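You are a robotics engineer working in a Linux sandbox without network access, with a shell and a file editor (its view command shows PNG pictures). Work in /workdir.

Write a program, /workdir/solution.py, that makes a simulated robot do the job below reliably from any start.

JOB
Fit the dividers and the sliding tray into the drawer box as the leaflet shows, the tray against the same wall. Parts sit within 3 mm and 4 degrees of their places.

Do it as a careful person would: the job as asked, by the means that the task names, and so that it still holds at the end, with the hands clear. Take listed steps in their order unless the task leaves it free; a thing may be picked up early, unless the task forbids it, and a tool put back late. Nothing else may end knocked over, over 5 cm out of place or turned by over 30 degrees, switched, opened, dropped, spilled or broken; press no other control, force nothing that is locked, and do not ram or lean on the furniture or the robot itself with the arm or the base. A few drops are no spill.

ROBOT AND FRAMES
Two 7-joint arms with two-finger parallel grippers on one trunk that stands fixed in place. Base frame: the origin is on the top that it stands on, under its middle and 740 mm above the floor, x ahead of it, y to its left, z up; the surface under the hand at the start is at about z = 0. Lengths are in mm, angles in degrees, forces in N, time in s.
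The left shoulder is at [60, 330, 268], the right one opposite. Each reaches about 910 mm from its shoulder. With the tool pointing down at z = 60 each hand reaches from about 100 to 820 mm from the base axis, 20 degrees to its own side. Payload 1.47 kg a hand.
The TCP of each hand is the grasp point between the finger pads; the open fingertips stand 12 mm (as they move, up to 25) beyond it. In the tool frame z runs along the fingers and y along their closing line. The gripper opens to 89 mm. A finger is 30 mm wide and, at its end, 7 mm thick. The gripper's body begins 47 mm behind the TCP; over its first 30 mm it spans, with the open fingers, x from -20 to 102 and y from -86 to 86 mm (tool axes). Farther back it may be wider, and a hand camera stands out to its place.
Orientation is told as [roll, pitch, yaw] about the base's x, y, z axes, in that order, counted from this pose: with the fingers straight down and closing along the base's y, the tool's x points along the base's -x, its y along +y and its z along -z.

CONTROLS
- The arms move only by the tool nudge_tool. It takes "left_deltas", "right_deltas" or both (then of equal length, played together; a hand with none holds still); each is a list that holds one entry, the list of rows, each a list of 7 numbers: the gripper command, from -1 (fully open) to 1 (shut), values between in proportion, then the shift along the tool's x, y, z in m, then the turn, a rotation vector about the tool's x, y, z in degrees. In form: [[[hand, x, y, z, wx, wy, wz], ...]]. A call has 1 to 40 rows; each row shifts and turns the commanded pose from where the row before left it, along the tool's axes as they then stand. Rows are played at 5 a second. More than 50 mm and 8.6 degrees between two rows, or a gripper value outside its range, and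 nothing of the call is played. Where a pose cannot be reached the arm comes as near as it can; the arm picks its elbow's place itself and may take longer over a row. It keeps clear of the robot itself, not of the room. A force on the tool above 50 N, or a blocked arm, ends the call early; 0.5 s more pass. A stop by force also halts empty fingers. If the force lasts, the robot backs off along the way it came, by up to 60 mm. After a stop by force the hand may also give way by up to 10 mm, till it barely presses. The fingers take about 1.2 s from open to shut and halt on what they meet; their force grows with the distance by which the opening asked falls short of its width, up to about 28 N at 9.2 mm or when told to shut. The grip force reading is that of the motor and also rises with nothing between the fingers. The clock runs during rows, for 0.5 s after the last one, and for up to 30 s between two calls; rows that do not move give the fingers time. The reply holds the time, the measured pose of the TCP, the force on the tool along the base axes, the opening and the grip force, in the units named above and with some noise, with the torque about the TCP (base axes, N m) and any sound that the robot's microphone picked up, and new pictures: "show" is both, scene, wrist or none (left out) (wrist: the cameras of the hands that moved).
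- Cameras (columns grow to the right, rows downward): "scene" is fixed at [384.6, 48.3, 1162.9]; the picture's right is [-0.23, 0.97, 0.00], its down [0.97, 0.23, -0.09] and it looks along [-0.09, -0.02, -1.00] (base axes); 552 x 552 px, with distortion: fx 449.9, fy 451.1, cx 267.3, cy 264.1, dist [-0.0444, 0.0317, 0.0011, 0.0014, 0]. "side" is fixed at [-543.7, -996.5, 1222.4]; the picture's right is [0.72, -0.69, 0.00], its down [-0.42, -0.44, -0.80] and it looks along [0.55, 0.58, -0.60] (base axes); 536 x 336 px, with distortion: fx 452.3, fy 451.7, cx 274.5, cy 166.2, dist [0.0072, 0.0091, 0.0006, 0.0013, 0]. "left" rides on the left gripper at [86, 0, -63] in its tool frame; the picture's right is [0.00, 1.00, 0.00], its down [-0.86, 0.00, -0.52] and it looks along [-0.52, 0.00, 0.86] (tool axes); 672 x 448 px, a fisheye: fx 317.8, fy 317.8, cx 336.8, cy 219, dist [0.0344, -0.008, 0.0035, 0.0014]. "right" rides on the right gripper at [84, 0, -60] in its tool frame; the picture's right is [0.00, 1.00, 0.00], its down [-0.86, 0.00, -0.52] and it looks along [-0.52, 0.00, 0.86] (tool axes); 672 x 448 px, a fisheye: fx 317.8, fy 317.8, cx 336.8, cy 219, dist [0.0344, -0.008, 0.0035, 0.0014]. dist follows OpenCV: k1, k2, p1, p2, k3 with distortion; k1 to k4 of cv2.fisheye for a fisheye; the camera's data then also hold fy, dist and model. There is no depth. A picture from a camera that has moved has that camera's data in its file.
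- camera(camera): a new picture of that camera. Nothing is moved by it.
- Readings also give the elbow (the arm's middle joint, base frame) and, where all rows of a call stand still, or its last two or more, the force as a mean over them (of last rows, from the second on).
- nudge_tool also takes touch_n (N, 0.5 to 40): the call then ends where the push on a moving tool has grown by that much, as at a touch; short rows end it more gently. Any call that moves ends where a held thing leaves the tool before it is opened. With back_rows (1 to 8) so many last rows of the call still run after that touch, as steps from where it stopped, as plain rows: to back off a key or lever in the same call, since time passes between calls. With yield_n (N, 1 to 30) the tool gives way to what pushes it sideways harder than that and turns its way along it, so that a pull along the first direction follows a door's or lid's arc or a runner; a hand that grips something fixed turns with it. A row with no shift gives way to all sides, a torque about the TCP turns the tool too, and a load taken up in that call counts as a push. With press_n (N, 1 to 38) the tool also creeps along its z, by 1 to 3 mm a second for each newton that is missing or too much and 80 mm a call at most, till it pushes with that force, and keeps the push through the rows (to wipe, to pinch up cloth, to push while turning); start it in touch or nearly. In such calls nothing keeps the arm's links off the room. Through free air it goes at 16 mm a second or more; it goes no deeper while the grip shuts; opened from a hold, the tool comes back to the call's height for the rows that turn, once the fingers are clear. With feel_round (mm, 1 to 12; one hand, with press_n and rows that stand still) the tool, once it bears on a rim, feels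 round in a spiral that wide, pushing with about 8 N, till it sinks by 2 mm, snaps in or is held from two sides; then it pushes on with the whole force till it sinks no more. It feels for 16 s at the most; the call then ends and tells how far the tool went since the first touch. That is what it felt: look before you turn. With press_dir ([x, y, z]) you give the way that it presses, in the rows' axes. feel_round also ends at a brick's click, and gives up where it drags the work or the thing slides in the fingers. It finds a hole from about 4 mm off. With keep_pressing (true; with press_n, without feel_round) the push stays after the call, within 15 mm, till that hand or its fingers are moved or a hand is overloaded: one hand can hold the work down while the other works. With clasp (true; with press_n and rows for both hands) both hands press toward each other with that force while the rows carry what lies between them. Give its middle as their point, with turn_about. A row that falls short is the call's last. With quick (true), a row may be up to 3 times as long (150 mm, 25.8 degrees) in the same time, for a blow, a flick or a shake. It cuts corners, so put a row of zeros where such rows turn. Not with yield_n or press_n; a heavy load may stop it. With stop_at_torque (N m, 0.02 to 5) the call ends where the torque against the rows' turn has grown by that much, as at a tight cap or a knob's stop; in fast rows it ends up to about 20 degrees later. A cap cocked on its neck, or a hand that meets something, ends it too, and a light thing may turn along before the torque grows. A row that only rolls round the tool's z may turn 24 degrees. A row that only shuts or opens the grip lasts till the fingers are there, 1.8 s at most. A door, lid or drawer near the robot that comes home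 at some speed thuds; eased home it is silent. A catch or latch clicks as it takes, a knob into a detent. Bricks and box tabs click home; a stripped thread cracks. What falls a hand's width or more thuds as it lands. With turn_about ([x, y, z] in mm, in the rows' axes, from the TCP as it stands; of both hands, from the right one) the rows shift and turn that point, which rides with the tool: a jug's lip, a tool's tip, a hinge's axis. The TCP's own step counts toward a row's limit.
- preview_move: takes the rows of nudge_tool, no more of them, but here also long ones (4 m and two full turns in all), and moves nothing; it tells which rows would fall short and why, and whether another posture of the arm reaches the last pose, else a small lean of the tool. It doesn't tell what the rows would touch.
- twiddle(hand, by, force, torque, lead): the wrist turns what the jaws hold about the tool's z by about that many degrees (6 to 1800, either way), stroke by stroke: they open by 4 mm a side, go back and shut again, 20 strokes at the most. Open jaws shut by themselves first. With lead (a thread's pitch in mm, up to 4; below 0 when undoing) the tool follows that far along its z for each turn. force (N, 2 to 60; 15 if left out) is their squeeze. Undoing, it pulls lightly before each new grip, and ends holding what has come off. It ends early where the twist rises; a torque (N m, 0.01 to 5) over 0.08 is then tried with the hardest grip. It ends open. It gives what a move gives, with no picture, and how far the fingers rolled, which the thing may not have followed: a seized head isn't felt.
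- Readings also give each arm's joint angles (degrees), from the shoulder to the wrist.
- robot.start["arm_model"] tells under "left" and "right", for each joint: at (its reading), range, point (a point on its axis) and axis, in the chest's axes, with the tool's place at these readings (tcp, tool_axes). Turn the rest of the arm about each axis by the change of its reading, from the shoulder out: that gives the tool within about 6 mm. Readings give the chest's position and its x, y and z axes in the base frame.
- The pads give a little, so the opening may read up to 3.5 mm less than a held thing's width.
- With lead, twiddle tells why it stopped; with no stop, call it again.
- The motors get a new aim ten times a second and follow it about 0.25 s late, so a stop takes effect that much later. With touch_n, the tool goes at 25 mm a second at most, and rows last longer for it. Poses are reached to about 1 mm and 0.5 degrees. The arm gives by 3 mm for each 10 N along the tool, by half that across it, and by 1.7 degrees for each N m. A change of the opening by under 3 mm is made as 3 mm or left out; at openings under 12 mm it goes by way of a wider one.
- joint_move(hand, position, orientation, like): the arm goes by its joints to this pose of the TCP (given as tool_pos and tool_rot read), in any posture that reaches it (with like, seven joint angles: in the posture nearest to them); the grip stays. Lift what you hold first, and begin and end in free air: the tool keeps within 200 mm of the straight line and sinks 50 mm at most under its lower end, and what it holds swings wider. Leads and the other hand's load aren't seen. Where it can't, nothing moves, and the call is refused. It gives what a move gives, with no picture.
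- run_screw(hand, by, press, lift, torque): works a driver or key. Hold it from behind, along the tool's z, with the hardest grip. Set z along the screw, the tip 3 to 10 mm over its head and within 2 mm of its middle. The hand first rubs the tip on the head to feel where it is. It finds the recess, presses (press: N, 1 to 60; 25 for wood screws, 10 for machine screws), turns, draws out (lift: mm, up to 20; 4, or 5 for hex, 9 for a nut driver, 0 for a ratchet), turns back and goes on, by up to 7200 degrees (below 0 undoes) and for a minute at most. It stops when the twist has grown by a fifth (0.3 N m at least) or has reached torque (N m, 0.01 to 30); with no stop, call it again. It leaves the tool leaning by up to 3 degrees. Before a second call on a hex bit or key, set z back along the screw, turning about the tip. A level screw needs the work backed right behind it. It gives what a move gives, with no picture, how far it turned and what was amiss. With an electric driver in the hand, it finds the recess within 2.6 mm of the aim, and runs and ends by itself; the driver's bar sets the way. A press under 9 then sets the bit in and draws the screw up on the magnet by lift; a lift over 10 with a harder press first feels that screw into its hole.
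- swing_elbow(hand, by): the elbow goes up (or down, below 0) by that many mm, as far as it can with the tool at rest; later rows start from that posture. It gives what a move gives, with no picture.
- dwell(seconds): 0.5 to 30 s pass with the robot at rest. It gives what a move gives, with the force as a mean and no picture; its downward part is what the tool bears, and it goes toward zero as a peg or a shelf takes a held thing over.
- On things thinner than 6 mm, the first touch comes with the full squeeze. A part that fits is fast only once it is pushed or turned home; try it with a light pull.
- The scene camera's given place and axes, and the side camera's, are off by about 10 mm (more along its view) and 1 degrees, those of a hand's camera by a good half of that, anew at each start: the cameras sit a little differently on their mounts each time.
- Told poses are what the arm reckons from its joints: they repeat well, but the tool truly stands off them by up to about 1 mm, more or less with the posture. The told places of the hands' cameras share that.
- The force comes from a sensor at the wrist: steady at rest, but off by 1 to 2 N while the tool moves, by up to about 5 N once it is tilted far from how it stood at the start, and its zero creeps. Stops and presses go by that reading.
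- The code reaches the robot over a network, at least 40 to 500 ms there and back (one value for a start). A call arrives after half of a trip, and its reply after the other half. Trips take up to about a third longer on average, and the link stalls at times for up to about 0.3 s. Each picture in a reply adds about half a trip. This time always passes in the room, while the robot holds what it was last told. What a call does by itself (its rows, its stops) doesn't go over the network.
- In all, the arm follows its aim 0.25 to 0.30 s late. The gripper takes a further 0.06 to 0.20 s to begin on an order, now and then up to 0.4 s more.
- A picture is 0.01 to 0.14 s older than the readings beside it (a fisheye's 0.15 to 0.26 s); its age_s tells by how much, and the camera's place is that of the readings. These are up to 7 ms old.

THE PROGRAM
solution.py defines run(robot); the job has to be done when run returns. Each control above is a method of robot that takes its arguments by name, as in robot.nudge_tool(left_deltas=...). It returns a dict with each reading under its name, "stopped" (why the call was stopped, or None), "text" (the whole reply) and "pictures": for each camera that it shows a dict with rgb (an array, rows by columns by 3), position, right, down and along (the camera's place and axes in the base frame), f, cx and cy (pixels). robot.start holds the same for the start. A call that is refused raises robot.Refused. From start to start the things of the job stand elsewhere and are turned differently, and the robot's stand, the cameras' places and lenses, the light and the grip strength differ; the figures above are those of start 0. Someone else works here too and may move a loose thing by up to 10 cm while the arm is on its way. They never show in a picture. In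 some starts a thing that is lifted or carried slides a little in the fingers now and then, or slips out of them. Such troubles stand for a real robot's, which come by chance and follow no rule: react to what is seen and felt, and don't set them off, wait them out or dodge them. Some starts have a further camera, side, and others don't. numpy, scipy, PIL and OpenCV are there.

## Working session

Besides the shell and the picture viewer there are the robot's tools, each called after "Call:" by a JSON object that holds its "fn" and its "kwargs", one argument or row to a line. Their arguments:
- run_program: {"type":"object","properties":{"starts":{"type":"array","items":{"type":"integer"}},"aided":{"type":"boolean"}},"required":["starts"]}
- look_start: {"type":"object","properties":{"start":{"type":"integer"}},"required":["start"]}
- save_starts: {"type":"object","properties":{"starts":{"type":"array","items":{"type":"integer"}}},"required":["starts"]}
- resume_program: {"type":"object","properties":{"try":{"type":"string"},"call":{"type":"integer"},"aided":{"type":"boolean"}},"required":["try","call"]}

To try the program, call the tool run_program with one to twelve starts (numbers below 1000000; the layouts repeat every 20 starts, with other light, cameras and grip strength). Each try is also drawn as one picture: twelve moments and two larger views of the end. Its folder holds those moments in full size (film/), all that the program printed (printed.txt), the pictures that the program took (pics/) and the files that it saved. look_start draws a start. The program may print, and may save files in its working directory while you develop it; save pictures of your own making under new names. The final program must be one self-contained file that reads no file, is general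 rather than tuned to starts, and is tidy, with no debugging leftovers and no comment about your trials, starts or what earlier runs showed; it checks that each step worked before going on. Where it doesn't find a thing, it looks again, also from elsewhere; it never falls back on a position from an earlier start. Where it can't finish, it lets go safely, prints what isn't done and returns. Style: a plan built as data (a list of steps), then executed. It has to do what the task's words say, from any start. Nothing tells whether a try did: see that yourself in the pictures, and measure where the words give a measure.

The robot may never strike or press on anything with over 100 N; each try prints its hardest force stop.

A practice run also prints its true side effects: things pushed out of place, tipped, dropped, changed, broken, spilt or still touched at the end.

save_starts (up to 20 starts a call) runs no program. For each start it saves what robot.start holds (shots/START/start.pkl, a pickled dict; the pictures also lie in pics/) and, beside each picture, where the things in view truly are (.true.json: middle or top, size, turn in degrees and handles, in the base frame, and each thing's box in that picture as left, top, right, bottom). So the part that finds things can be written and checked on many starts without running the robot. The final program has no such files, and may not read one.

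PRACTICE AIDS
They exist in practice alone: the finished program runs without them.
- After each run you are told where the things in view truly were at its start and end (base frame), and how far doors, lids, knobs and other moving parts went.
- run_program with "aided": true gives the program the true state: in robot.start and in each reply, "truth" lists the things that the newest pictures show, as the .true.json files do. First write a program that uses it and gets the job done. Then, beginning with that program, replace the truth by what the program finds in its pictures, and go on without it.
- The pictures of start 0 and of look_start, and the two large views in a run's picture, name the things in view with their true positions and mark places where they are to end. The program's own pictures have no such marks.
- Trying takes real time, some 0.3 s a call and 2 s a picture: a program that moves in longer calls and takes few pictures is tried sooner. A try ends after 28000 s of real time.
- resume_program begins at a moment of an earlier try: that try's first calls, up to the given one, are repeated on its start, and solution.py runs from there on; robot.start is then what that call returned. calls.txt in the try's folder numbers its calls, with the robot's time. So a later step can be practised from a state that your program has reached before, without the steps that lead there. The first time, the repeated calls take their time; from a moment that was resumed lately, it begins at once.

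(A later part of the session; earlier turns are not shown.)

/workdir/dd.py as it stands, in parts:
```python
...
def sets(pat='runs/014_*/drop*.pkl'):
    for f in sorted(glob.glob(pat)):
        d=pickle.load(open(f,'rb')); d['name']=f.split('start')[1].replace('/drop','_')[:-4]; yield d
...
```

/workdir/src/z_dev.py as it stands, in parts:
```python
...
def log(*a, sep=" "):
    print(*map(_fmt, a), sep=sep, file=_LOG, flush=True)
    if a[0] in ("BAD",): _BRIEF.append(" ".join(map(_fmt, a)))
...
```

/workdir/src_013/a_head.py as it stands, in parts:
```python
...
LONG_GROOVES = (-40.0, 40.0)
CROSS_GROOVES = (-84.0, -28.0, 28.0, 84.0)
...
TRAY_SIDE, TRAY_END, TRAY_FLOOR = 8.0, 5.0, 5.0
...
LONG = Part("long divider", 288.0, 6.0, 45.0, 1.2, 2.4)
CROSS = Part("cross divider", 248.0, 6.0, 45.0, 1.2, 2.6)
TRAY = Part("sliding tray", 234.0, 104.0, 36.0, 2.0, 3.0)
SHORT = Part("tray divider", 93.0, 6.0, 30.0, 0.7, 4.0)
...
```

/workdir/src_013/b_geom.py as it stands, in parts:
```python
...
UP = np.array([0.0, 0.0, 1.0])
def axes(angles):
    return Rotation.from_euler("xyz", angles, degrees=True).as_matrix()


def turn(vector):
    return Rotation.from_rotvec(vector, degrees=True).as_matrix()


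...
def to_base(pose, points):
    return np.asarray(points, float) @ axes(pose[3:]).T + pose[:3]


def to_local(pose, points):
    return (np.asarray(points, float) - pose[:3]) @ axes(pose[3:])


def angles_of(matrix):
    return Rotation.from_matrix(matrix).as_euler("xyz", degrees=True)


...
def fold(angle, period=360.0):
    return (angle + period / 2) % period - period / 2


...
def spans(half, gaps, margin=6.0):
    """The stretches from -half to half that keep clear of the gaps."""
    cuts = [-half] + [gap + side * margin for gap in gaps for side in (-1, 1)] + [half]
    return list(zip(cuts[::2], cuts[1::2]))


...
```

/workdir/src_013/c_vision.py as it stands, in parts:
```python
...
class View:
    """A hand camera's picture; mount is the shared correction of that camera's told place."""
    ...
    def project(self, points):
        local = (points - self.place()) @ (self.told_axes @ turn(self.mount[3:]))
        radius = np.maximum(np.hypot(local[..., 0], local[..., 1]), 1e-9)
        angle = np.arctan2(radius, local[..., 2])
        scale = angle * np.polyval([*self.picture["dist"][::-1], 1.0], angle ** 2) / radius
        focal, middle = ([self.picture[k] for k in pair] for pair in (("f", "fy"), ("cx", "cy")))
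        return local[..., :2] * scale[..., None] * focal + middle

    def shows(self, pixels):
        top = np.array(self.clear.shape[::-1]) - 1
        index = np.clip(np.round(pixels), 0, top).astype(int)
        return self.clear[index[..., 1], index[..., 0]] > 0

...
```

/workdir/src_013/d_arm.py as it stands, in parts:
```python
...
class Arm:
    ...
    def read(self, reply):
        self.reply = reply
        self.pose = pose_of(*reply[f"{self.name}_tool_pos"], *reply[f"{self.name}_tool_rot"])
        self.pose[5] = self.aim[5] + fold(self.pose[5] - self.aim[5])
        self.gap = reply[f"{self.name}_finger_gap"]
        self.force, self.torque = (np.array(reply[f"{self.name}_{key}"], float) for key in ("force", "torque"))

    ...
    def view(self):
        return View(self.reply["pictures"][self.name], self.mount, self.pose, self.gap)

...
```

```bash
cd /workdir && cat > src/cc_fallen.py <<'E'

# ---------------------------------------------------------------- vision for parts in any attitude

class Solid:
    """Points on all edges of a part, each with its edge's direction and the normals of its two faces."""

    def __init__(self, part):
        x, y, h, edges = part.length / 2, part.width / 2, part.height, []
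        ex, ey, ez = np.eye(3)
        slots, slotted = {LONG: (CROSS_GROOVES, 0.0), CROSS: (LONG_GROOVES, -h)}.get(part, ((), None))
        for s in (1, -1):
            for z, up in ((0.0, ez), (-h, -ez)):
                edges += [((a, s * y, z), (b, s * y, z), s * ey, up) for a, b in spans(x, slots if z == slotted else (), 4)]
                edges += [((s * x, -y, z), (s * x, y, z), s * ex, up)]
            edges += [((k * x, s * y, 0), (k * x, s * y, -h), s * ey, k * ex) for k in (1, -1)]
            edges += [((at + k, s * y, slotted), (at + k, s * y, -h / 2), s * ey, s * ey) for at in slots for k in (-3.3, 3.3)]
            if part is TRAY:
                xi, yi = x - TRAY_END, y - TRAY_SIDE
                edges += [((-xi, s * yi, 0), (xi, s * yi, 0), ez, ez), ((s * xi, -yi, 0), (s * xi, yi, 0), ez, ez)]
        rows = []
        for a, b, *faces in edges:
            way = np.subtract(b, a, dtype=float)
            length = np.linalg.norm(way)
            count = int(np.ceil(length / (part.length / 14 if way[0] else max(h, part.width) / 6)))
            rows += [(a + way * (i + 0.5) / count, way / length, *faces) for i in range(count)]
        self.points, self.along, *self.faces = (np.float32(column) for column in zip(*rows))
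        self.lengthwise = self.along[:, 0] != 0


class Chart:
    """A view redrawn as if its camera looked straight down, so that straight edges are straight."""
    CELL, HALF, BINS = 0.6, 270.0, 12

    def __init__(self, view, centre):
        self.eye, self.corner = np.float32(view.place()), np.float32(centre - (self.HALF, self.HALF, 0))
        steps = np.arange(0, 2 * self.HALF, self.CELL)
        pixels = view.project(self.corner + np.stack(np.broadcast_arrays(steps[None], steps[:, None], 0.0), -1))
        self.shown = view.shows(pixels)
        self.rgb = cv2.remap(view.rgb, pixels.astype(np.float32), None, cv2.INTER_CUBIC).clip(0, 255)
        self.tone = (110 * np.log(self.rgb / 30 + 1)).astype(np.uint8)
        slopes = np.stack([cv2.Scharr(cv2.GaussianBlur(self.tone.astype(np.float32), (0, 0), 0.8), -1, *d) for d in ((1, 0), (0, 1))], -1)
        dx, dy = np.moveaxis(np.take_along_axis(slopes, (slopes ** 2).sum(-1).argmax(-1)[..., None, None], 2)[:, :, 0], -1, 0)
        edges = (cv2.Canny(dx.astype(np.int16), dy.astype(np.int16), 25, 50, L2gradient=True) > 0) & self.shown
        heading = np.arctan2(dx, -dy) * self.BINS / np.pi
        self.distance = np.stack([cv2.distanceTransform(np.uint8(~(edges & (np.abs(fold(heading - k, self.BINS)) < 1.2))), cv2.DIST_L2, 3)
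                                  for k in range(self.BINS)]) * self.CELL
        self.edges = edges  #dev

    def cells(self, points):
        rays = points - self.eye
        spots = (self.eye[:2] - self.corner[:2] + rays[..., :2] * ((self.corner[2] - self.eye[2]) / rays[..., 2:])) / self.CELL
        index = np.clip(spots + 0.5, 0, len(self.shown) - 1).astype(np.int32)
        return index[..., 1], index[..., 0]

    def support(self, points, along, blur):
        """How well edges through these points lie on edges of the picture, and whether they are in view."""
        cells, rays = self.cells(points), points - self.eye
        way = along[..., :2] - rays[..., :2] * (along[..., 2:] / rays[..., 2:])
        heading = np.round(np.arctan2(way[..., 1], way[..., 0]) * (self.BINS / np.pi)).astype(np.int32) % self.BINS
        return 1 / (1 + (self.distance[(heading, *cells)] / blur) ** 2), self.shown[cells]

    def segments(self, shortest):
        """The rays to both ends of the straight edges."""
        finder = cv2.createLineSegmentDetector(quant=1.0)
        ends = np.concatenate([finder.detect(np.ascontiguousarray(self.tone[..., k]))[0] for k in (0, 2)]).reshape(-1, 2, 2)
        middle = ends.mean(1).astype(int).clip(0, len(self.shown) - 1)
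        ends = ends[(np.linalg.norm(ends[:, 1] - ends[:, 0], axis=1) * self.CELL > shortest) & self.shown[middle[:, 1], middle[:, 0]]]
        return np.concatenate([ends * self.CELL, np.zeros((len(ends), 2, 1))], -1) + self.corner - self.eye


def unit(vectors):
    return vectors / np.maximum(np.linalg.norm(vectors, axis=-1, keepdims=True), 1e-9)


def straight_edges(charts, shortest):
    """Both ends of the straight edges in space that the charts agree on, the best first."""
    rays, found = [chart.segments(shortest) for chart in charts], []
    for i, j in zip(*np.triu_indices(len(charts), 1)):
        planes = [unit(np.cross(rays[k][:, 0], rays[k][:, 1])) for k in (i, j)]
        base = charts[j].eye - charts[i].eye
        with np.errstate(all="ignore"):
            first = rays[i][:, None] * ((planes[1] @ base)[:, None] / np.einsum("aek,bk->abe", rays[i], planes[1]))[..., None]
            second = base + rays[j] * (-(planes[0] @ base)[:, None, None] / np.einsum("bek,ak->abe", rays[j], planes[0]))[..., None]
            along = unit(first[:, :, 1] - first[:, :, 0])
            ranges = np.sort([np.einsum("abek,abk->abe", ends - first[:, :, :1], along) for ends in (first, second)])
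            low, high = ranges[..., 0].max(0), ranges[..., 1].min(0)
            ends = charts[i].eye + first[:, :, :1] + np.stack([low, high], -1)[..., None] * along[:, :, None]
            found.append(ends[(high - low > shortest) & (np.abs(planes[0] @ planes[1].T) < 0.99) & (np.abs(along[..., 2]) < 0.85)
                              & (np.abs(ends[..., 2] - 80) < 85).all(-1)])
    ends = np.concatenate(found)
    way = ends[:, 1] - ends[:, 0]
    points = ends[:, :1] + np.linspace(0, 1, 12)[:, None] * way[:, None]
    backing = sum(np.prod(chart.support(points, way[:, None], 1.0), 0).mean(1) for chart in charts)
    order = np.argsort(-backing * np.linalg.norm(way, axis=1) ** 0.3)
    ends, kept = ends[order[backing[order] > 2.2]], []
    while len(ends):
        kept.append(ends[0])
        way, offsets = ends[0, 1] - ends[0, 0], ends - ends[0].mean(0)
        ends = ends[(np.linalg.norm(np.cross(offsets, unit(way)), axis=-1).max(1) > 3)
                    | (np.abs(offsets.mean(1) @ unit(way)) > np.linalg.norm(way) / 2)]
    return np.array(kept).reshape(-1, 2, 3)


def backing(charts, solid, turns, places, blur, stretch=1.0):
    """For poses of a solid: the share of its lengthwise and of its other edges in view that the charts show."""
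    turns, places, local = np.float32(turns), np.float32(places), solid.points * np.float32([stretch, 1, 1])
    points, along = local @ turns.transpose(0, 2, 1) + places[:, None], solid.along @ turns.transpose(0, 2, 1)
    hit, seen = 0.0, 0.0
    for chart in charts:
        eye = ((chart.eye - places)[:, None] @ turns)[:, 0]
        facing = np.maximum(*(eye @ face.T - (local * face).sum(1) for face in solid.faces)) > 0
        support, shown = chart.support(points, along, blur)
        hit, seen = hit + support * (shown & facing), seen + facing * (0.3 + 0.7 * shown)
    return [hit[:, kind].sum(1) / seen[:, kind].sum(1) for kind in (solid.lengthwise, ~solid.lengthwise)]


def polish(charts, solid, rot, place, blurs):
    """Shake a pose by less and less, keeping what fits the charts best."""
    rng, size = np.random.default_rng(0), np.ptp(solid.points, axis=0)
    middle, spread = solid.points.mean(0), np.array([1, 1, 1, 115 / size[1:].max(), 115 / size[0], 115 / size[0]])
    for blur in blurs:
        shakes = rng.normal(size=(120, 6)) * spread * blur * rng.uniform(0, 0.9, (120, 1))
        turns = rot @ turn(shakes[:, 3:])
        places = place + rot @ middle - turns @ middle + shakes[:, :3]
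        score = np.sqrt(np.prod(backing(charts, solid, turns, places, blur), 0))
        best = shakes[np.argsort(-score)[:6]].mean(0)
        rot, place = rot @ turn(best[3:]), place + rot @ (middle - turn(best[3:]) @ middle) + best[:3]
    return np.sqrt(np.prod(backing(charts, solid, [rot], [place], 1.0))), np.concatenate([place, angles_of(rot)])


def lying_parts(charts, edges, part, count=14):
    """Scores and poses of a part laid along the edges in every way, the best first."""
    solid, guesses = Solid(part), []
    half = np.array([0, part.width / 2, part.height / 2])
    rolls = turn(np.arange(0, 360, 150 / max(part.width, part.height))[:, None] * (1, 0, 0))
    corners = np.concatenate([rolls @ (half * (0, s, 1)) for s in (1, -1)])
    rolls = np.concatenate([rolls, rolls])
    for a, b in edges:
        length, along = np.linalg.norm(b - a), unit(b - a)
        if length > part.length + 15:
            continue
        side = unit(np.cross(UP, along))
        frame = np.stack([along, side, np.cross(along, side)], 1)
        turns, middles = frame @ rolls, (a + b) / 2 + corners @ frame.T
        score = backing(charts, solid, turns, middles + turns[..., 2] * half[2], 1.5, length / part.length)[0]
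        score[middles[:, 2] - np.abs(turns[:, 2]) @ half < -5] = 0
        reach = abs(part.length - length) / 2 + 4
        for _ in range(3):
            k = score.argmax()
            shifts = np.tile(middles[k] + np.arange(-reach, reach, 2.5)[:, None] * along, (2, 1))
            flips = np.repeat([turns[k], turns[k] * (1, -1, -1)], len(shifts) // 2, 0)
            places = shifts + flips[..., 2] * half[2]
            whole = np.prod(backing(charts, solid, flips, places, 2.0), 0)
            guesses.append((whole.max(), flips[whole.argmax()], places[whole.argmax()], shifts[whole.argmax()]))
            score[np.linalg.norm(middles - middles[k], axis=1) < 5] = 0
    guesses, found = sorted(guesses, key=lambda guess: -guess[0]), []
    while guesses and len(found) < count:
        _, rot, place, middle = guesses[0]
        found.append(polish(charts, solid, rot, place, np.geomspace(3, 0.7, 12)))
        guesses = [guess for guess in guesses if np.linalg.norm(guess[3] - middle) > 4]
    return sorted(found, key=lambda pair: -pair[0])
E
cat > f1.py <<'E'
import numpy as np,cv2,time,sys,dd
exec(''.join(open(f'/workdir/src/{n}.py').read() for n in ['a_head','b_geom','c_vision','cc_fallen']))
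np.set_printoptions(precision=1,suppress=True,linewidth=200)
KIND={p.name:p for p in (LONG,CROSS,TRAY,SHORT)}
def prep(d):
    views=[View(v['picture'],d['mount'],v['hand'],v['gap']) for v in d['views']]
    return views,[Chart(v,np.array([380,d['at'][1],50.])) for v in views]
def mid(part,p): return to_base(p,[0,0,-part.height/2])
def tilt(p): return np.degrees(np.arccos(axes(p[3:])[2,2]))
def show(views,items,fn):
    ims=[]
    for v in views:
        im=cv2.resize(v.picture['rgb'],None,fx=1.4,fy=1.4,interpolation=cv2.INTER_CUBIC)
        for part,p in items:
            s=Solid(part); e=to_local(p,v.place()); f=np.maximum(*(((e-s.points)*n).sum(1) for n in s.faces))>0
            for u in (v.project(to_base(p,s.points[f]))+.5)*1.4-.5:
                if abs(u).max()<5000: cv2.circle(im,tuple(np.round(u*16).astype(int).tolist()),22,(255,0,255),-1,cv2.LINE_AA,4)
        ims.append(im)
    ims+=[ims[0]*0]*(len(ims)%2)
    cv2.imwrite(fn,np.vstack([np.hstack(ims[i:i+2]) for i in range(0,len(ims),2)])[...,::-1])
if __name__=='__main__':
  for d in dd.sets():
    if sys.argv[1:] and not any(d['name'].startswith(a) for a in sys.argv[1:]): continue
    part=KIND[d['part']]; t0=time.time()
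    views,charts=prep(d); t1=time.time()
    edges=straight_edges(charts,30); t2=time.time()
    found=lying_parts(charts,edges,part); t3=time.time()
    T=[t for t in d['truth'] if t['name']==part.name]; odd=dd.odd(d)
    print(d['name'],part.name,len(edges),'%.1f %.1f %.1f'%(t1-t0,t2-t1,t3-t2),[(t['centre'],t['yaw'],t['tilt']) for t in odd])
    seen=[]
    for s,p in found:
        m=mid(part,p)
        if any(np.linalg.norm(m-q)<6 for q in seen): continue
        seen.append(m)
        t=min(T,key=lambda t:np.linalg.norm(m-t['centre'])); e=np.linalg.norm(m-t['centre'])
        if len(seen)<5 or e<5: print('    %.2f'%s,m,'tilt %.0f'%tilt(p),('ODD ' if t in odd else 'ok  ')+'%.1f tilt %d'%(e,t['tilt']) if e<6 else '--')
E
python3 f1.py 131_0 135_0 137_4 131_1
```

```text
131_0 long divider 877 1.5 0.6 24.6 [([362.0, 230.0, 60.0], -12.0, 90)]
    0.64 [362.3 228.2  60.6] tilt 91 ODD 2.0 tilt 90
    0.62 [371.2 401.7  36.2] tilt 9 ok  1.4 tilt 0
    0.59 [371.  409.8  35. ] tilt 23 --
    0.53 [534.  194.3  56.2] tilt 180 --
131_1 cross divider 1019 1.3 0.6 18.9 [([371.0, 223.0, 35.0], 0.0, 6), ([382.0, 196.0, 41.0], 0.0, 125)]
    0.70 [370.9 365.2  33.4] tilt 1 ok  1.6 tilt 0
    0.63 [371.3 255.6  35.7] tilt 1 ok  1.6 tilt 0
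    0.53 [405.7 227.6  48.4] tilt 40 --
    0.53 [382.3 194.7  41.2] tilt 126 ODD 1.3 tilt 125
135_0 long divider 889 1.4 0.6 23.8 [([365.0, 350.0, 48.0], 0.0, 25)]
    0.65 [365.  348.9  47.8] tilt 27 ODD 1.1 tilt 25
    0.55 [384.9 437.2  37.1] tilt 156 --
    0.54 [385.4 476.2  36.5] tilt 29 --
    0.53 [395.9 475.1  38.4] tilt 150 --
137_4 long divider 609 1.3 0.4 17.6 [([351.0, 176.0, 49.0], -3.0, 0), ([400.0, -76.0, 23.0], -65.0, 90)]
    0.80 [399.5 -76.7  22.5] tilt 90 ODD 1.0 tilt 90
    0.51 [512.6 -84.4  18.5] tilt 177 --
    0.50 [ 547.8 -316.3   20.2] tilt 153 --
    0.47 [261.4 -76.1  79.3] tilt 11 --<string>:387: RuntimeWarning: divide by zero encountered in divide
<string>:394: RuntimeWarning: divide by zero encountered in divide
```

```bash
cd /workdir && cat > f2.py <<'E'
from f1 import *
D={d['name']:d for d in dd.sets()}
ims=[]
for n in sys.argv[1:]:
    views,charts=prep(D[n])
    c=charts[1]; im=c.rgb.astype(np.uint8).copy(); 
    a=im.copy(); a[c.edges]=(255,0,255)
    b=im.copy()
    for r in c.segments(30):
        u=((r+c.eye-c.corner)[:,:2]/c.CELL).astype(int); cv2.line(b,tuple(u[0].tolist()),tuple(u[1].tolist()),(0,255,0),1)
    ims.append(np.hstack([a,b]))
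cv2.imwrite('tmp/m.png',np.vstack(ims)[...,::-1])
E
python3 f2.py 135_0 137_4
```

```text
(no output)
```

View /workdir/tmp/m.png

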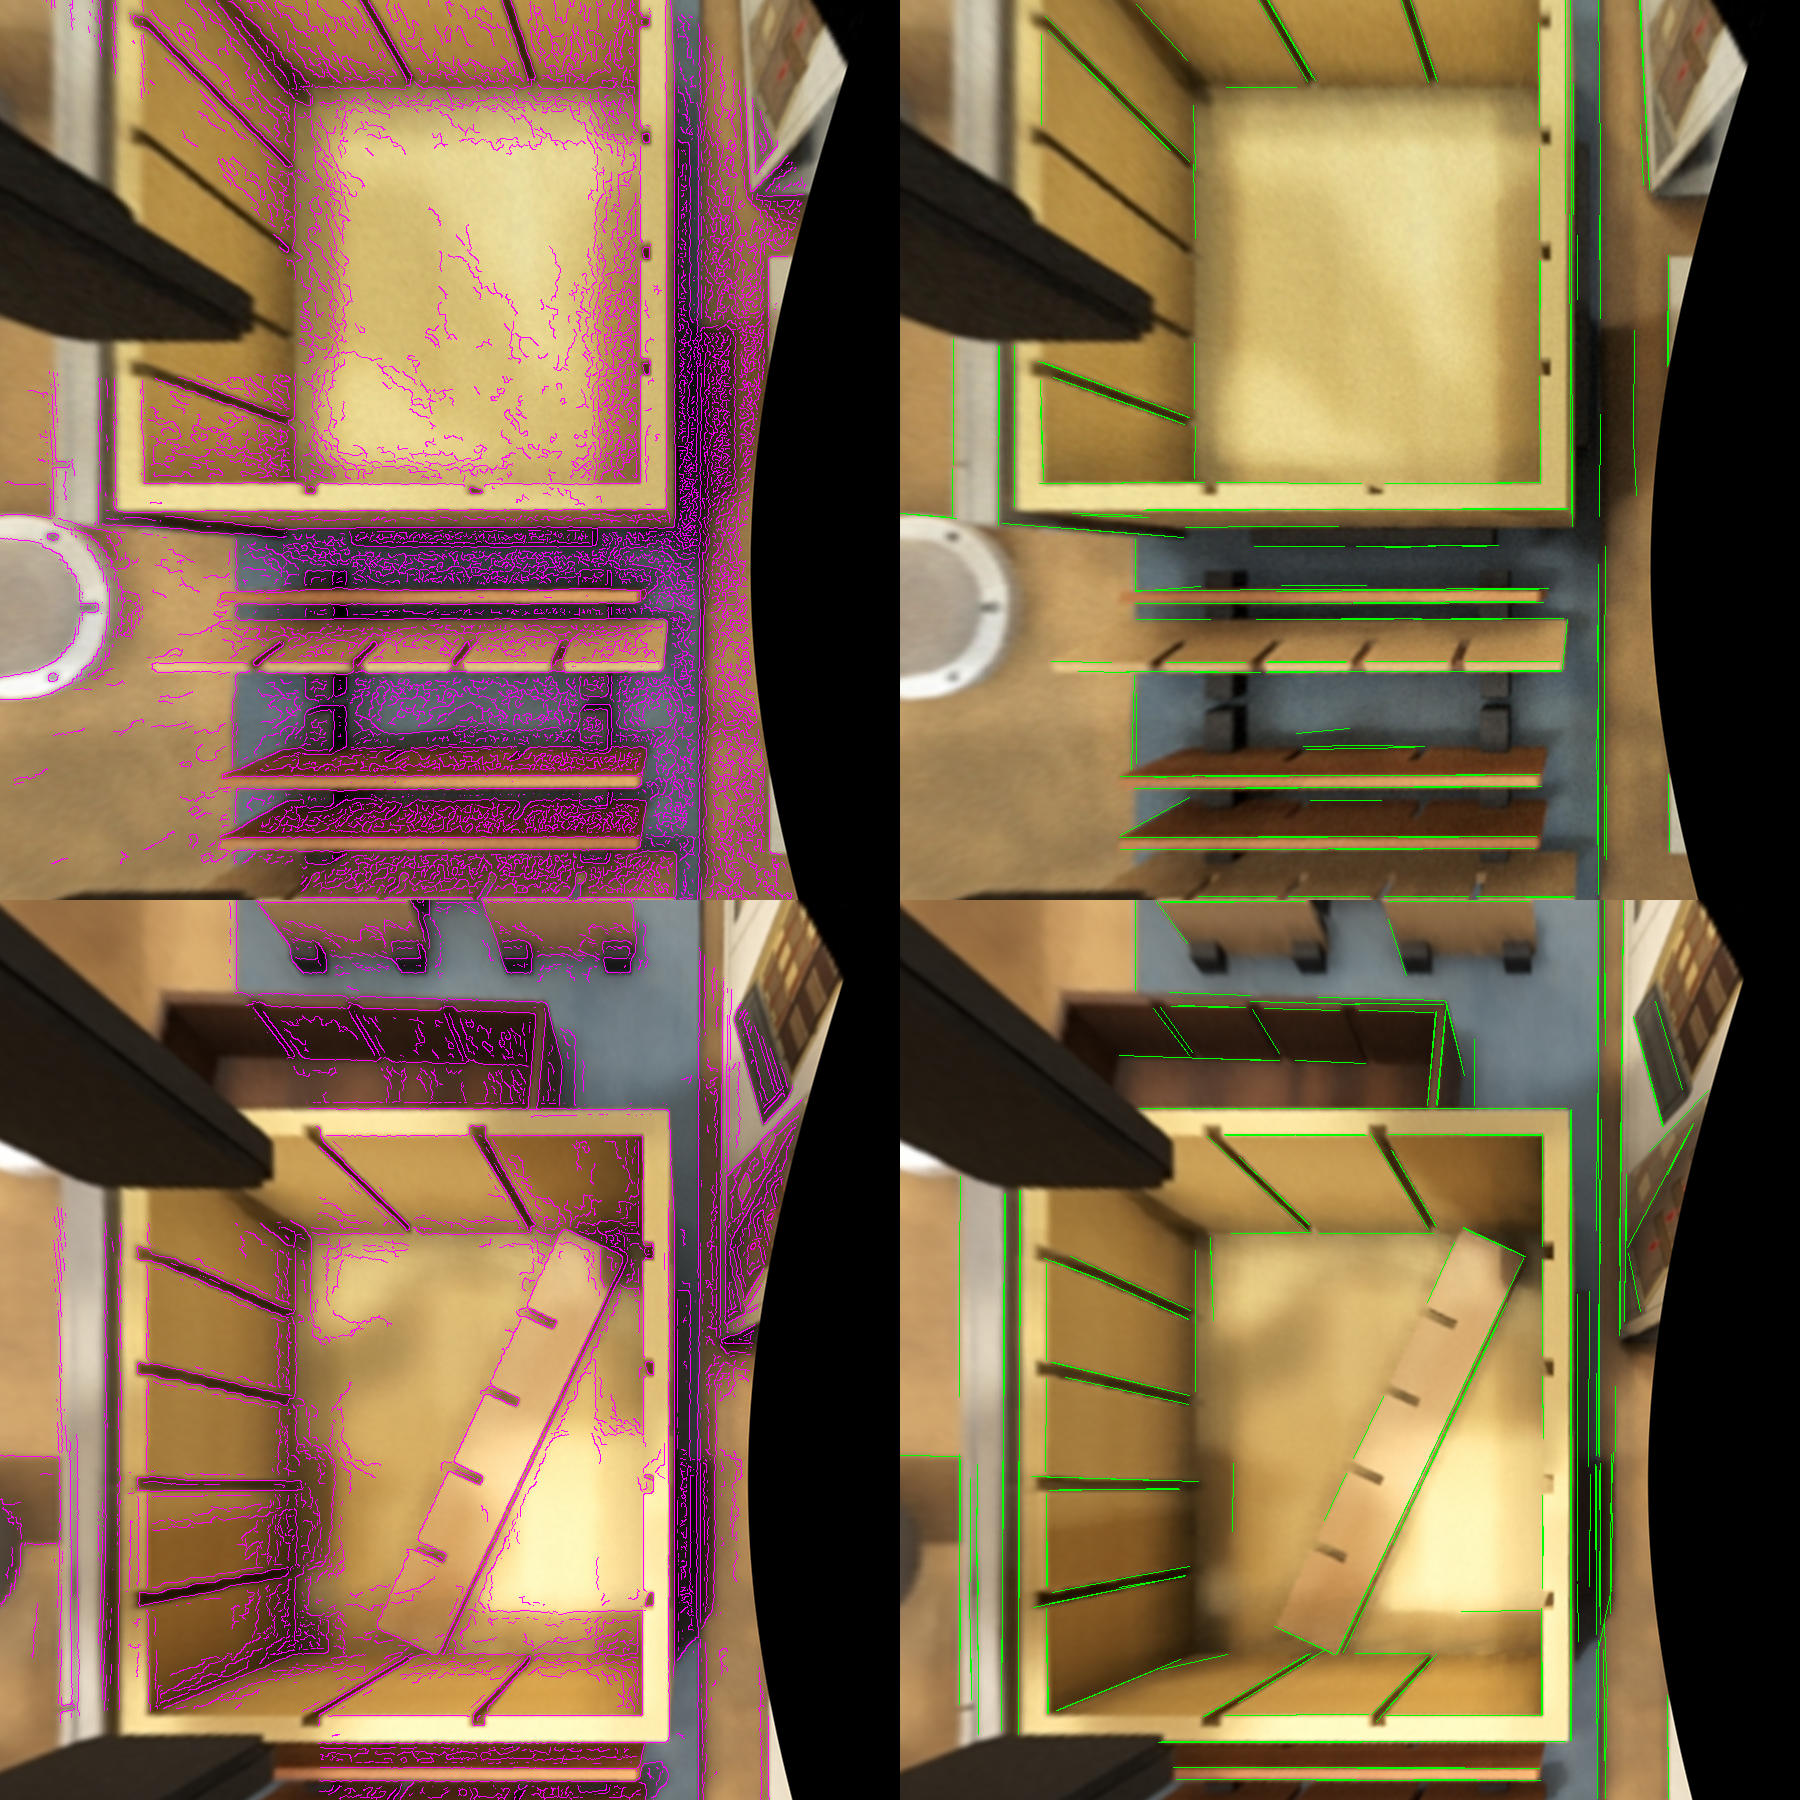

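```bash
cd /workdir && python3 - <<'E'
s=open('src/cc_fallen.py').read()
a=s.index("        self.tone = (110"); b=s.index("    def cells")
s=s[:a]+'''        finder = cv2.createLineSegmentDetector(scale=0.7, quant=QUANT)
        layers = (self.rgb @ np.float32(MIX) + np.float32([0, 0, 190])).clip(0, 255).astype(np.uint8)
        ends = np.concatenate([finder.detect(layer)[0] for layer in cv2.split(layers)]).reshape(-1, 2, 2) + 0.2
        way = ends[:, 1] - ends[:, 0]
        self.rays = np.concatenate([ends * self.CELL, np.zeros((len(ends), 2, 1))], -1) + self.corner - self.eye
        self.lengths = np.linalg.norm(way, axis=1) * self.CELL * self.shown[self.cells(self.eye + self.rays.mean(1))]
        heading, self.distance = np.arctan2(way[:, 1], way[:, 0]) * self.BINS / np.pi, []
        for k in range(self.BINS):
            drawn = np.ones(self.shown.shape, np.uint8)
            cv2.polylines(drawn, np.int32(ends[np.abs(fold(heading - k, self.BINS)) < 0.9] * 16), False, 0, shift=4)
            self.distance.append(cv2.distanceTransform(drawn, cv2.DIST_L2, 3) * self.CELL)
        self.distance = np.array(self.distance)

'''+s[b:]
a=s.index("    def segments"); b=s.index("def unit")
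s=s[:a].rstrip()+"\n\n\n"+s[b:]
s=s.replace("[chart.segments(shortest) for chart in charts]","[chart.rays[chart.lengths > shortest] for chart in charts]")
s=s.replace("class Solid:","QUANT, MIX = 1.0, [[1, 0, -2.5], [0, 0, 2.5], [0, 1, 0]]\nclass Solid:")
s=s.replace("CELL, HALF, BINS = 0.6, 270.0, 12","CELL, HALF, BINS = 0.6, 270.0, 16")
s=s.replace("/ rays[..., 2:])) / self.CELL","/ np.minimum(rays[..., 2:], -1))) / self.CELL").replace("(along[..., 2:] / rays[..., 2:])","(along[..., 2:] / np.minimum(rays[..., 2:], -1))")
open('src/cc_fallen.py','w').write(s)
E
cat > f2.py <<'E'
from f1 import *
D={d['name']:d for d in dd.sets()}
ims=[]
for n in sys.argv[1:]:
    views,charts=prep(D[n]); row=[]
    for c in (charts[1],charts[4]):
        b=c.rgb.astype(np.uint8).copy(); b[(c.distance.min(0)==0)&c.shown]=(0,255,0); row.append(b)
    ims.append(np.hstack(row))
cv2.imwrite('tmp/m.png',np.vstack(ims)[...,::-1])
E
python3 f2.py 135_0 137_4; python3 f1.py 131_0 135_0 137_4 131_1
```

```text
131_0 long divider 1112 1.2 0.4 31.8 [([362.0, 230.0, 60.0], -12.0, 90)]
    0.74 [362.2 228.1  60.1] tilt 90 ODD 1.9 tilt 90
    0.65 [371.3 400.1  34.3] tilt 0 ok  1.2 tilt 0
    0.55 [371.  406.3  34.1] tilt 14 ok  5.4 tilt 0
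    0.49 [533.6 202.2  56.2] tilt 179 --
131_1 cross divider 1204 1.3 0.6 24.3 [([371.0, 223.0, 35.0], 0.0, 6), ([382.0, 196.0, 41.0], 0.0, 125)]
    0.80 [371.1 364.8  33.6] tilt 0 ok  1.5 tilt 0
    0.67 [371.5 256.1  34.5] tilt 1 ok  1.1 tilt 0
    0.61 [371.4 255.9  41.8] tilt 3 --
    0.56 [382.9 195.1  44.2] tilt 127 ODD 3.4 tilt 125
135_0 long divider 1082 1.3 0.4 29.1 [([365.0, 350.0, 48.0], 0.0, 25)]
    0.79 [365.  349.2  47.8] tilt 25 ODD 0.8 tilt 25
    0.56 [364.9 344.2  52.6] tilt 56 --
    0.54 [365.1 340.1  59.9] tilt 77 --
    0.47 [384.3 427.1  36.5] tilt 179 --
137_4 long divider 1031 1.2 0.5 30.2 [([351.0, 176.0, 49.0], -3.0, 0), ([400.0, -76.0, 23.0], -65.0, 90)]
    0.82 [399.4 -76.6  22.5] tilt 90 ODD 1.0 tilt 90
    0.43 [242.3 -73.2  87. ] tilt 160 --
```

View /workdir/tmp/m.png

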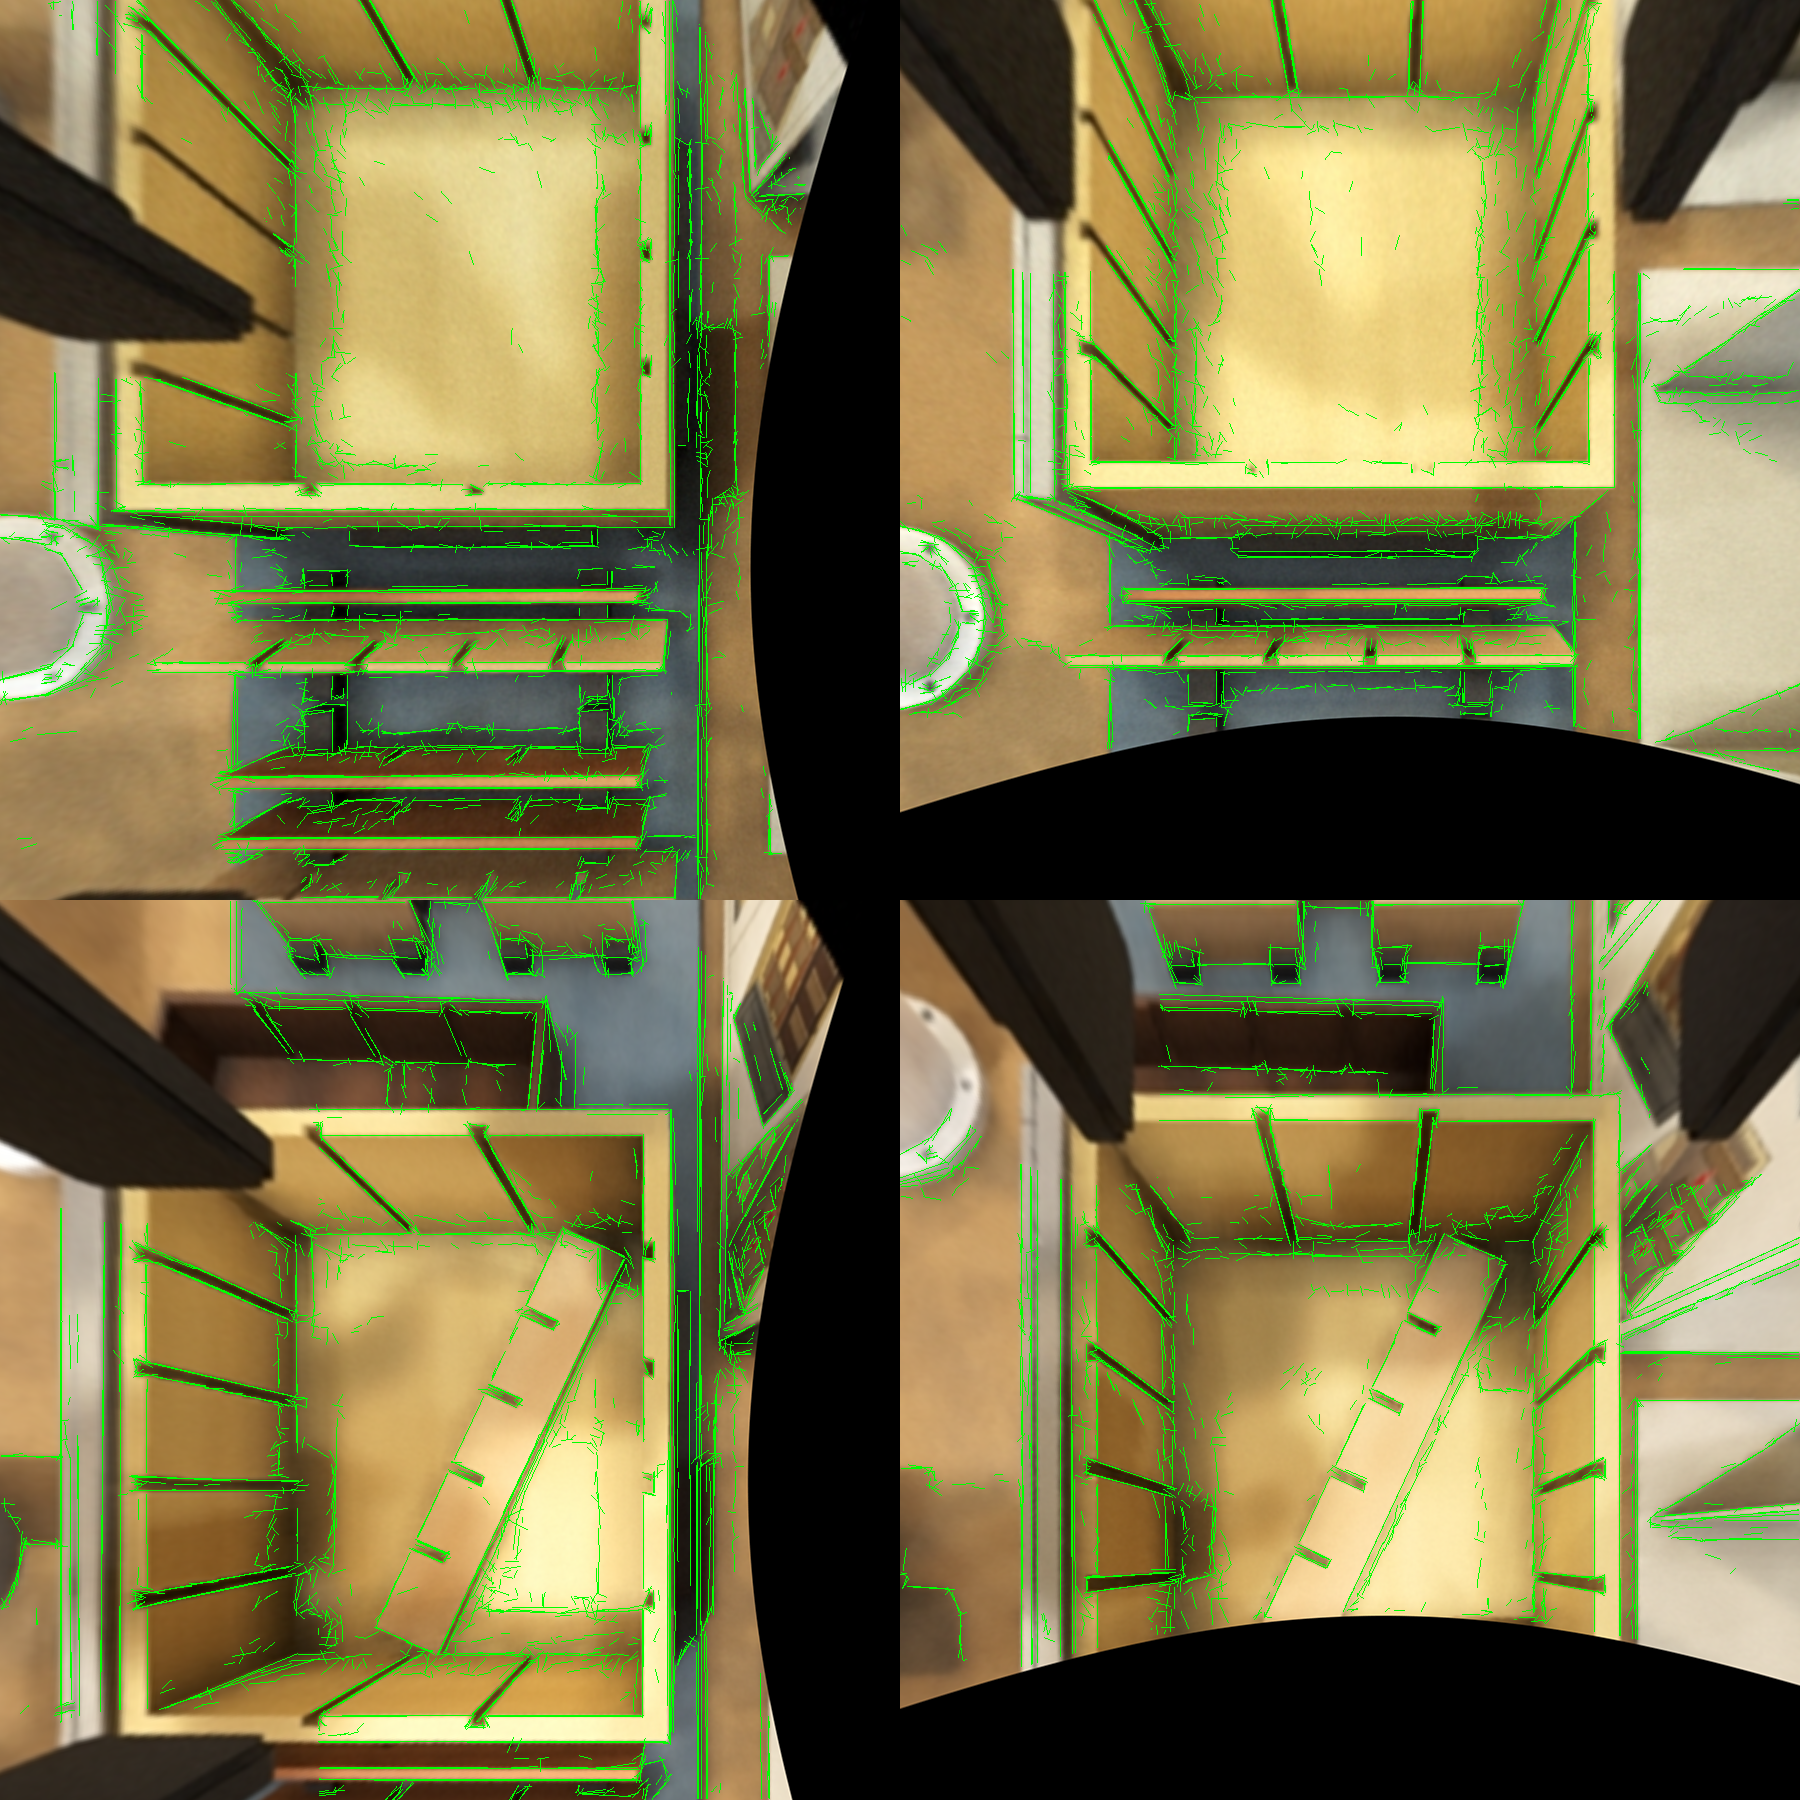

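```bash
cd /workdir && python3 - <<'E'
s=open('src/cc_fallen.py').read()
s=s.replace("createLineSegmentDetector(scale=0.7, quant=QUANT)","createLineSegmentDetector(cv2.LSD_REFINE_ADV, scale=0.7, quant=QUANT)")
s=s.replace("ends[order[backing[order] > 2.2]]","ends[order[backing[order] > 2.5]]").replace("    while len(ends):\n        kept","    while len(ends) and len(kept) < 250:\n        kept")
open('src/cc_fallen.py','w').write(s)
E
cat > f3.py <<'E'
from f1 import *
import pickle
from multiprocessing import Pool
cv2.setNumThreads(1)
def work(d):
    part=KIND[d['part']]; t0=time.time()
    views,charts=prep(d); edges=straight_edges(charts,30); found=lying_parts(charts,edges,part)
    return d['name'],found,len(edges),time.time()-t0
def report(d,found,n,t):
    part=KIND[d['part']]
    T=[t for t in d['truth'] if t['name']==part.name]; odd=dd.odd(d); seen=[]; out=[]
    for s,p in found:
        m=mid(part,p)
        if any(np.linalg.norm(m-q)<6 for q in seen): continue
        seen.append(m); t_=min(T,key=lambda t:np.linalg.norm(m-t['centre'])); e=np.linalg.norm(m-t_['centre']); dt=abs(tilt(p)-t_['tilt'])
        if len(seen)<5 or e<5: out.append('%.2f%s'%(s,('*' if t_ in odd else '')+('(%.0f,%.0f)'%(e,dt)) if e<6 else '-'))
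    print(d['name'],part.name[:6],'n%d %.0fs'%(n,t),'odd',[t['tilt'] for t in odd],' '.join(out))
if __name__=='__main__':
    D=[d for d in dd.sets() if not sys.argv[1:] or any(d['name'].startswith(a) for a in sys.argv[1:])]
    with Pool(2) as p: R=p.map(work,D,1)
    pickle.dump(R,open('tmp/found.pkl','wb'))
    for d,r in zip(D,R): report(d,*r[1:])
E
OMP_NUM_THREADS=1 OPENBLAS_NUM_THREADS=1 python3 f3.py
```

```text
131_0 long d n250 9s odd [90] 0.73*(2,0) 0.59(1,1) 0.52(6,14) 0.48-
131_1 cross  n250 6s odd [6, 125] 0.77(1,0) 0.63(1,1) 0.56- 0.53*(3,2)
131_2 tray d n250 3s odd [] 0.71(0,180) 0.71(1,180) 0.67(1,0) 0.56-
131_3 slidin n250 10s odd [0] 0.70*(1,1) 0.58- 0.56- 0.53-
131_4 long d n250 9s odd [143, 76] 0.75*(1,0) 0.48- 0.47- 0.46-
132_1 long d n250 7s odd [115] 0.83*(1,1) 0.52- 0.41- 0.41-
132_3 cross  n250 6s odd [0, 5] 0.76(1,0) 0.59(6,4) 0.53- 0.48-
132_4 cross  n250 7s odd [0, 5] 0.52(4,2) 0.51- 0.50(2,1) 0.50(6,177)
132_5 slidin n250 10s odd [0] 0.73*(1,0) 0.47- 0.45- 0.44-
133_0 long d n250 7s odd [] 0.66(1,0) 0.62(2,1) 0.48- 0.48-
133_3 cross  n250 6s odd [] 0.69(1,0) 0.66(1,1) 0.66(1,3) 0.59(5,2)
133_4 cross  n250 11s odd [] 0.56- 0.55(5,1) 0.55(2,1) 0.54- 0.53(2,0)
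133_5 slidin n250 17s odd [10] 0.82*(0,160) 0.53- 0.46- 0.46-
134_7 tray d n250 23s odd [90] 0.62*(1,1) 0.56- 0.56- 0.54-
134_8 tray d n250 7s odd [90] 0.55- 0.54- 0.53- 0.53- 0.45(3,2)
134_9 tray d n250 3s odd [90] 0.55(1,3) 0.54- 0.53- 0.53-
135_0 long d n250 8s odd [25] 0.77*(1,0) 0.48- 0.47- 0.46-
135_1 cross  n250 6s odd [6] 0.65(1,1) 0.64(1,3) 0.63(1,0) 0.50-
135_2 tray d n250 3s odd [90] 0.75*(1,1) 0.67(0,177) 0.61(1,179) 0.60-
135_3 slidin n250 10s odd [90] 0.62*(1,0) 0.51- 0.49- 0.47-
135_4 long d n250 8s odd [26, 88] 0.74*(1,1) 0.64*(0,1) 0.48- 0.46-
136_7 tray d n250 3s odd [0] 0.59*(1,2) 0.49- 0.48- 0.47-
136_8 tray d n250 3s odd [5, 0] 0.67*(1,1) 0.53- 0.51- 0.50- 0.50*(0,2)
136_9 tray d n250 3s odd [5, 0] 0.75*(0,0) 0.56*(1,0) 0.54- 0.51- 0.49(1,2)
137_0 long d n250 8s odd [0] 0.62*(1,0) 0.62(1,1) 0.51- 0.50*(6,5)
137_1 cross  n250 6s odd [] 0.73(2,0) 0.68(1,1) 0.67(1,3) 0.62(2,0)
137_2 tray d n250 3s odd [] 0.70(0,179) 0.69(1,180) 0.64(1,0) 0.56-
137_3 slidin n250 11s odd [2] 0.78*(1,176) 0.48- 0.47- 0.47-
137_4 long d n250 9s odd [0, 90] 0.82*(1,0) 0.51- 0.48- 0.46-
138_3 cross  n250 6s odd [] 0.76(1,1) 0.70(1,0) 0.64(1,2) 0.62-
138_4 cross  n250 7s odd [13] 0.81*(1,0) 0.55- 0.54- 0.53-
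138_5 slidin n250 18s odd [13] 0.75*(1,0) 0.48- 0.47- 0.47-
139_7 tray d n250 4s odd [18] 0.59*(0,0) 0.54- 0.52- 0.50-
139_8 tray d n250 10s odd [18, 118] 0.59*(1,0) 0.52- 0.52- 0.51-
139_9 tray d n250 4s odd [18, 118] 0.51- 0.51- 0.49- 0.48- 0.48(1,177) 0.45*(1,145)
140_7 tray d n250 3s odd [0] 0.67*(1,180) 0.65(3,2) 0.62(1,1) 0.56-
140_8 tray d n250 4s odd [8] 0.57*(1,164) 0.55- 0.54- 0.50-
140_9 tray d n250 3s odd [8] 0.57- 0.55*(1,166) 0.51- 0.50- 0.48(1,1)
141_3 cross  n250 7s odd [28] 0.78(1,0) 0.59- 0.59(0,1) 0.58-
141_4 cross  n250 7s odd [28] 0.61- 0.55- 0.54(5,178) 0.53- 0.52(4,0)
141_5 slidin n250 14s odd [180] 0.86*(1,0) 0.53- 0.50- 0.48-
```

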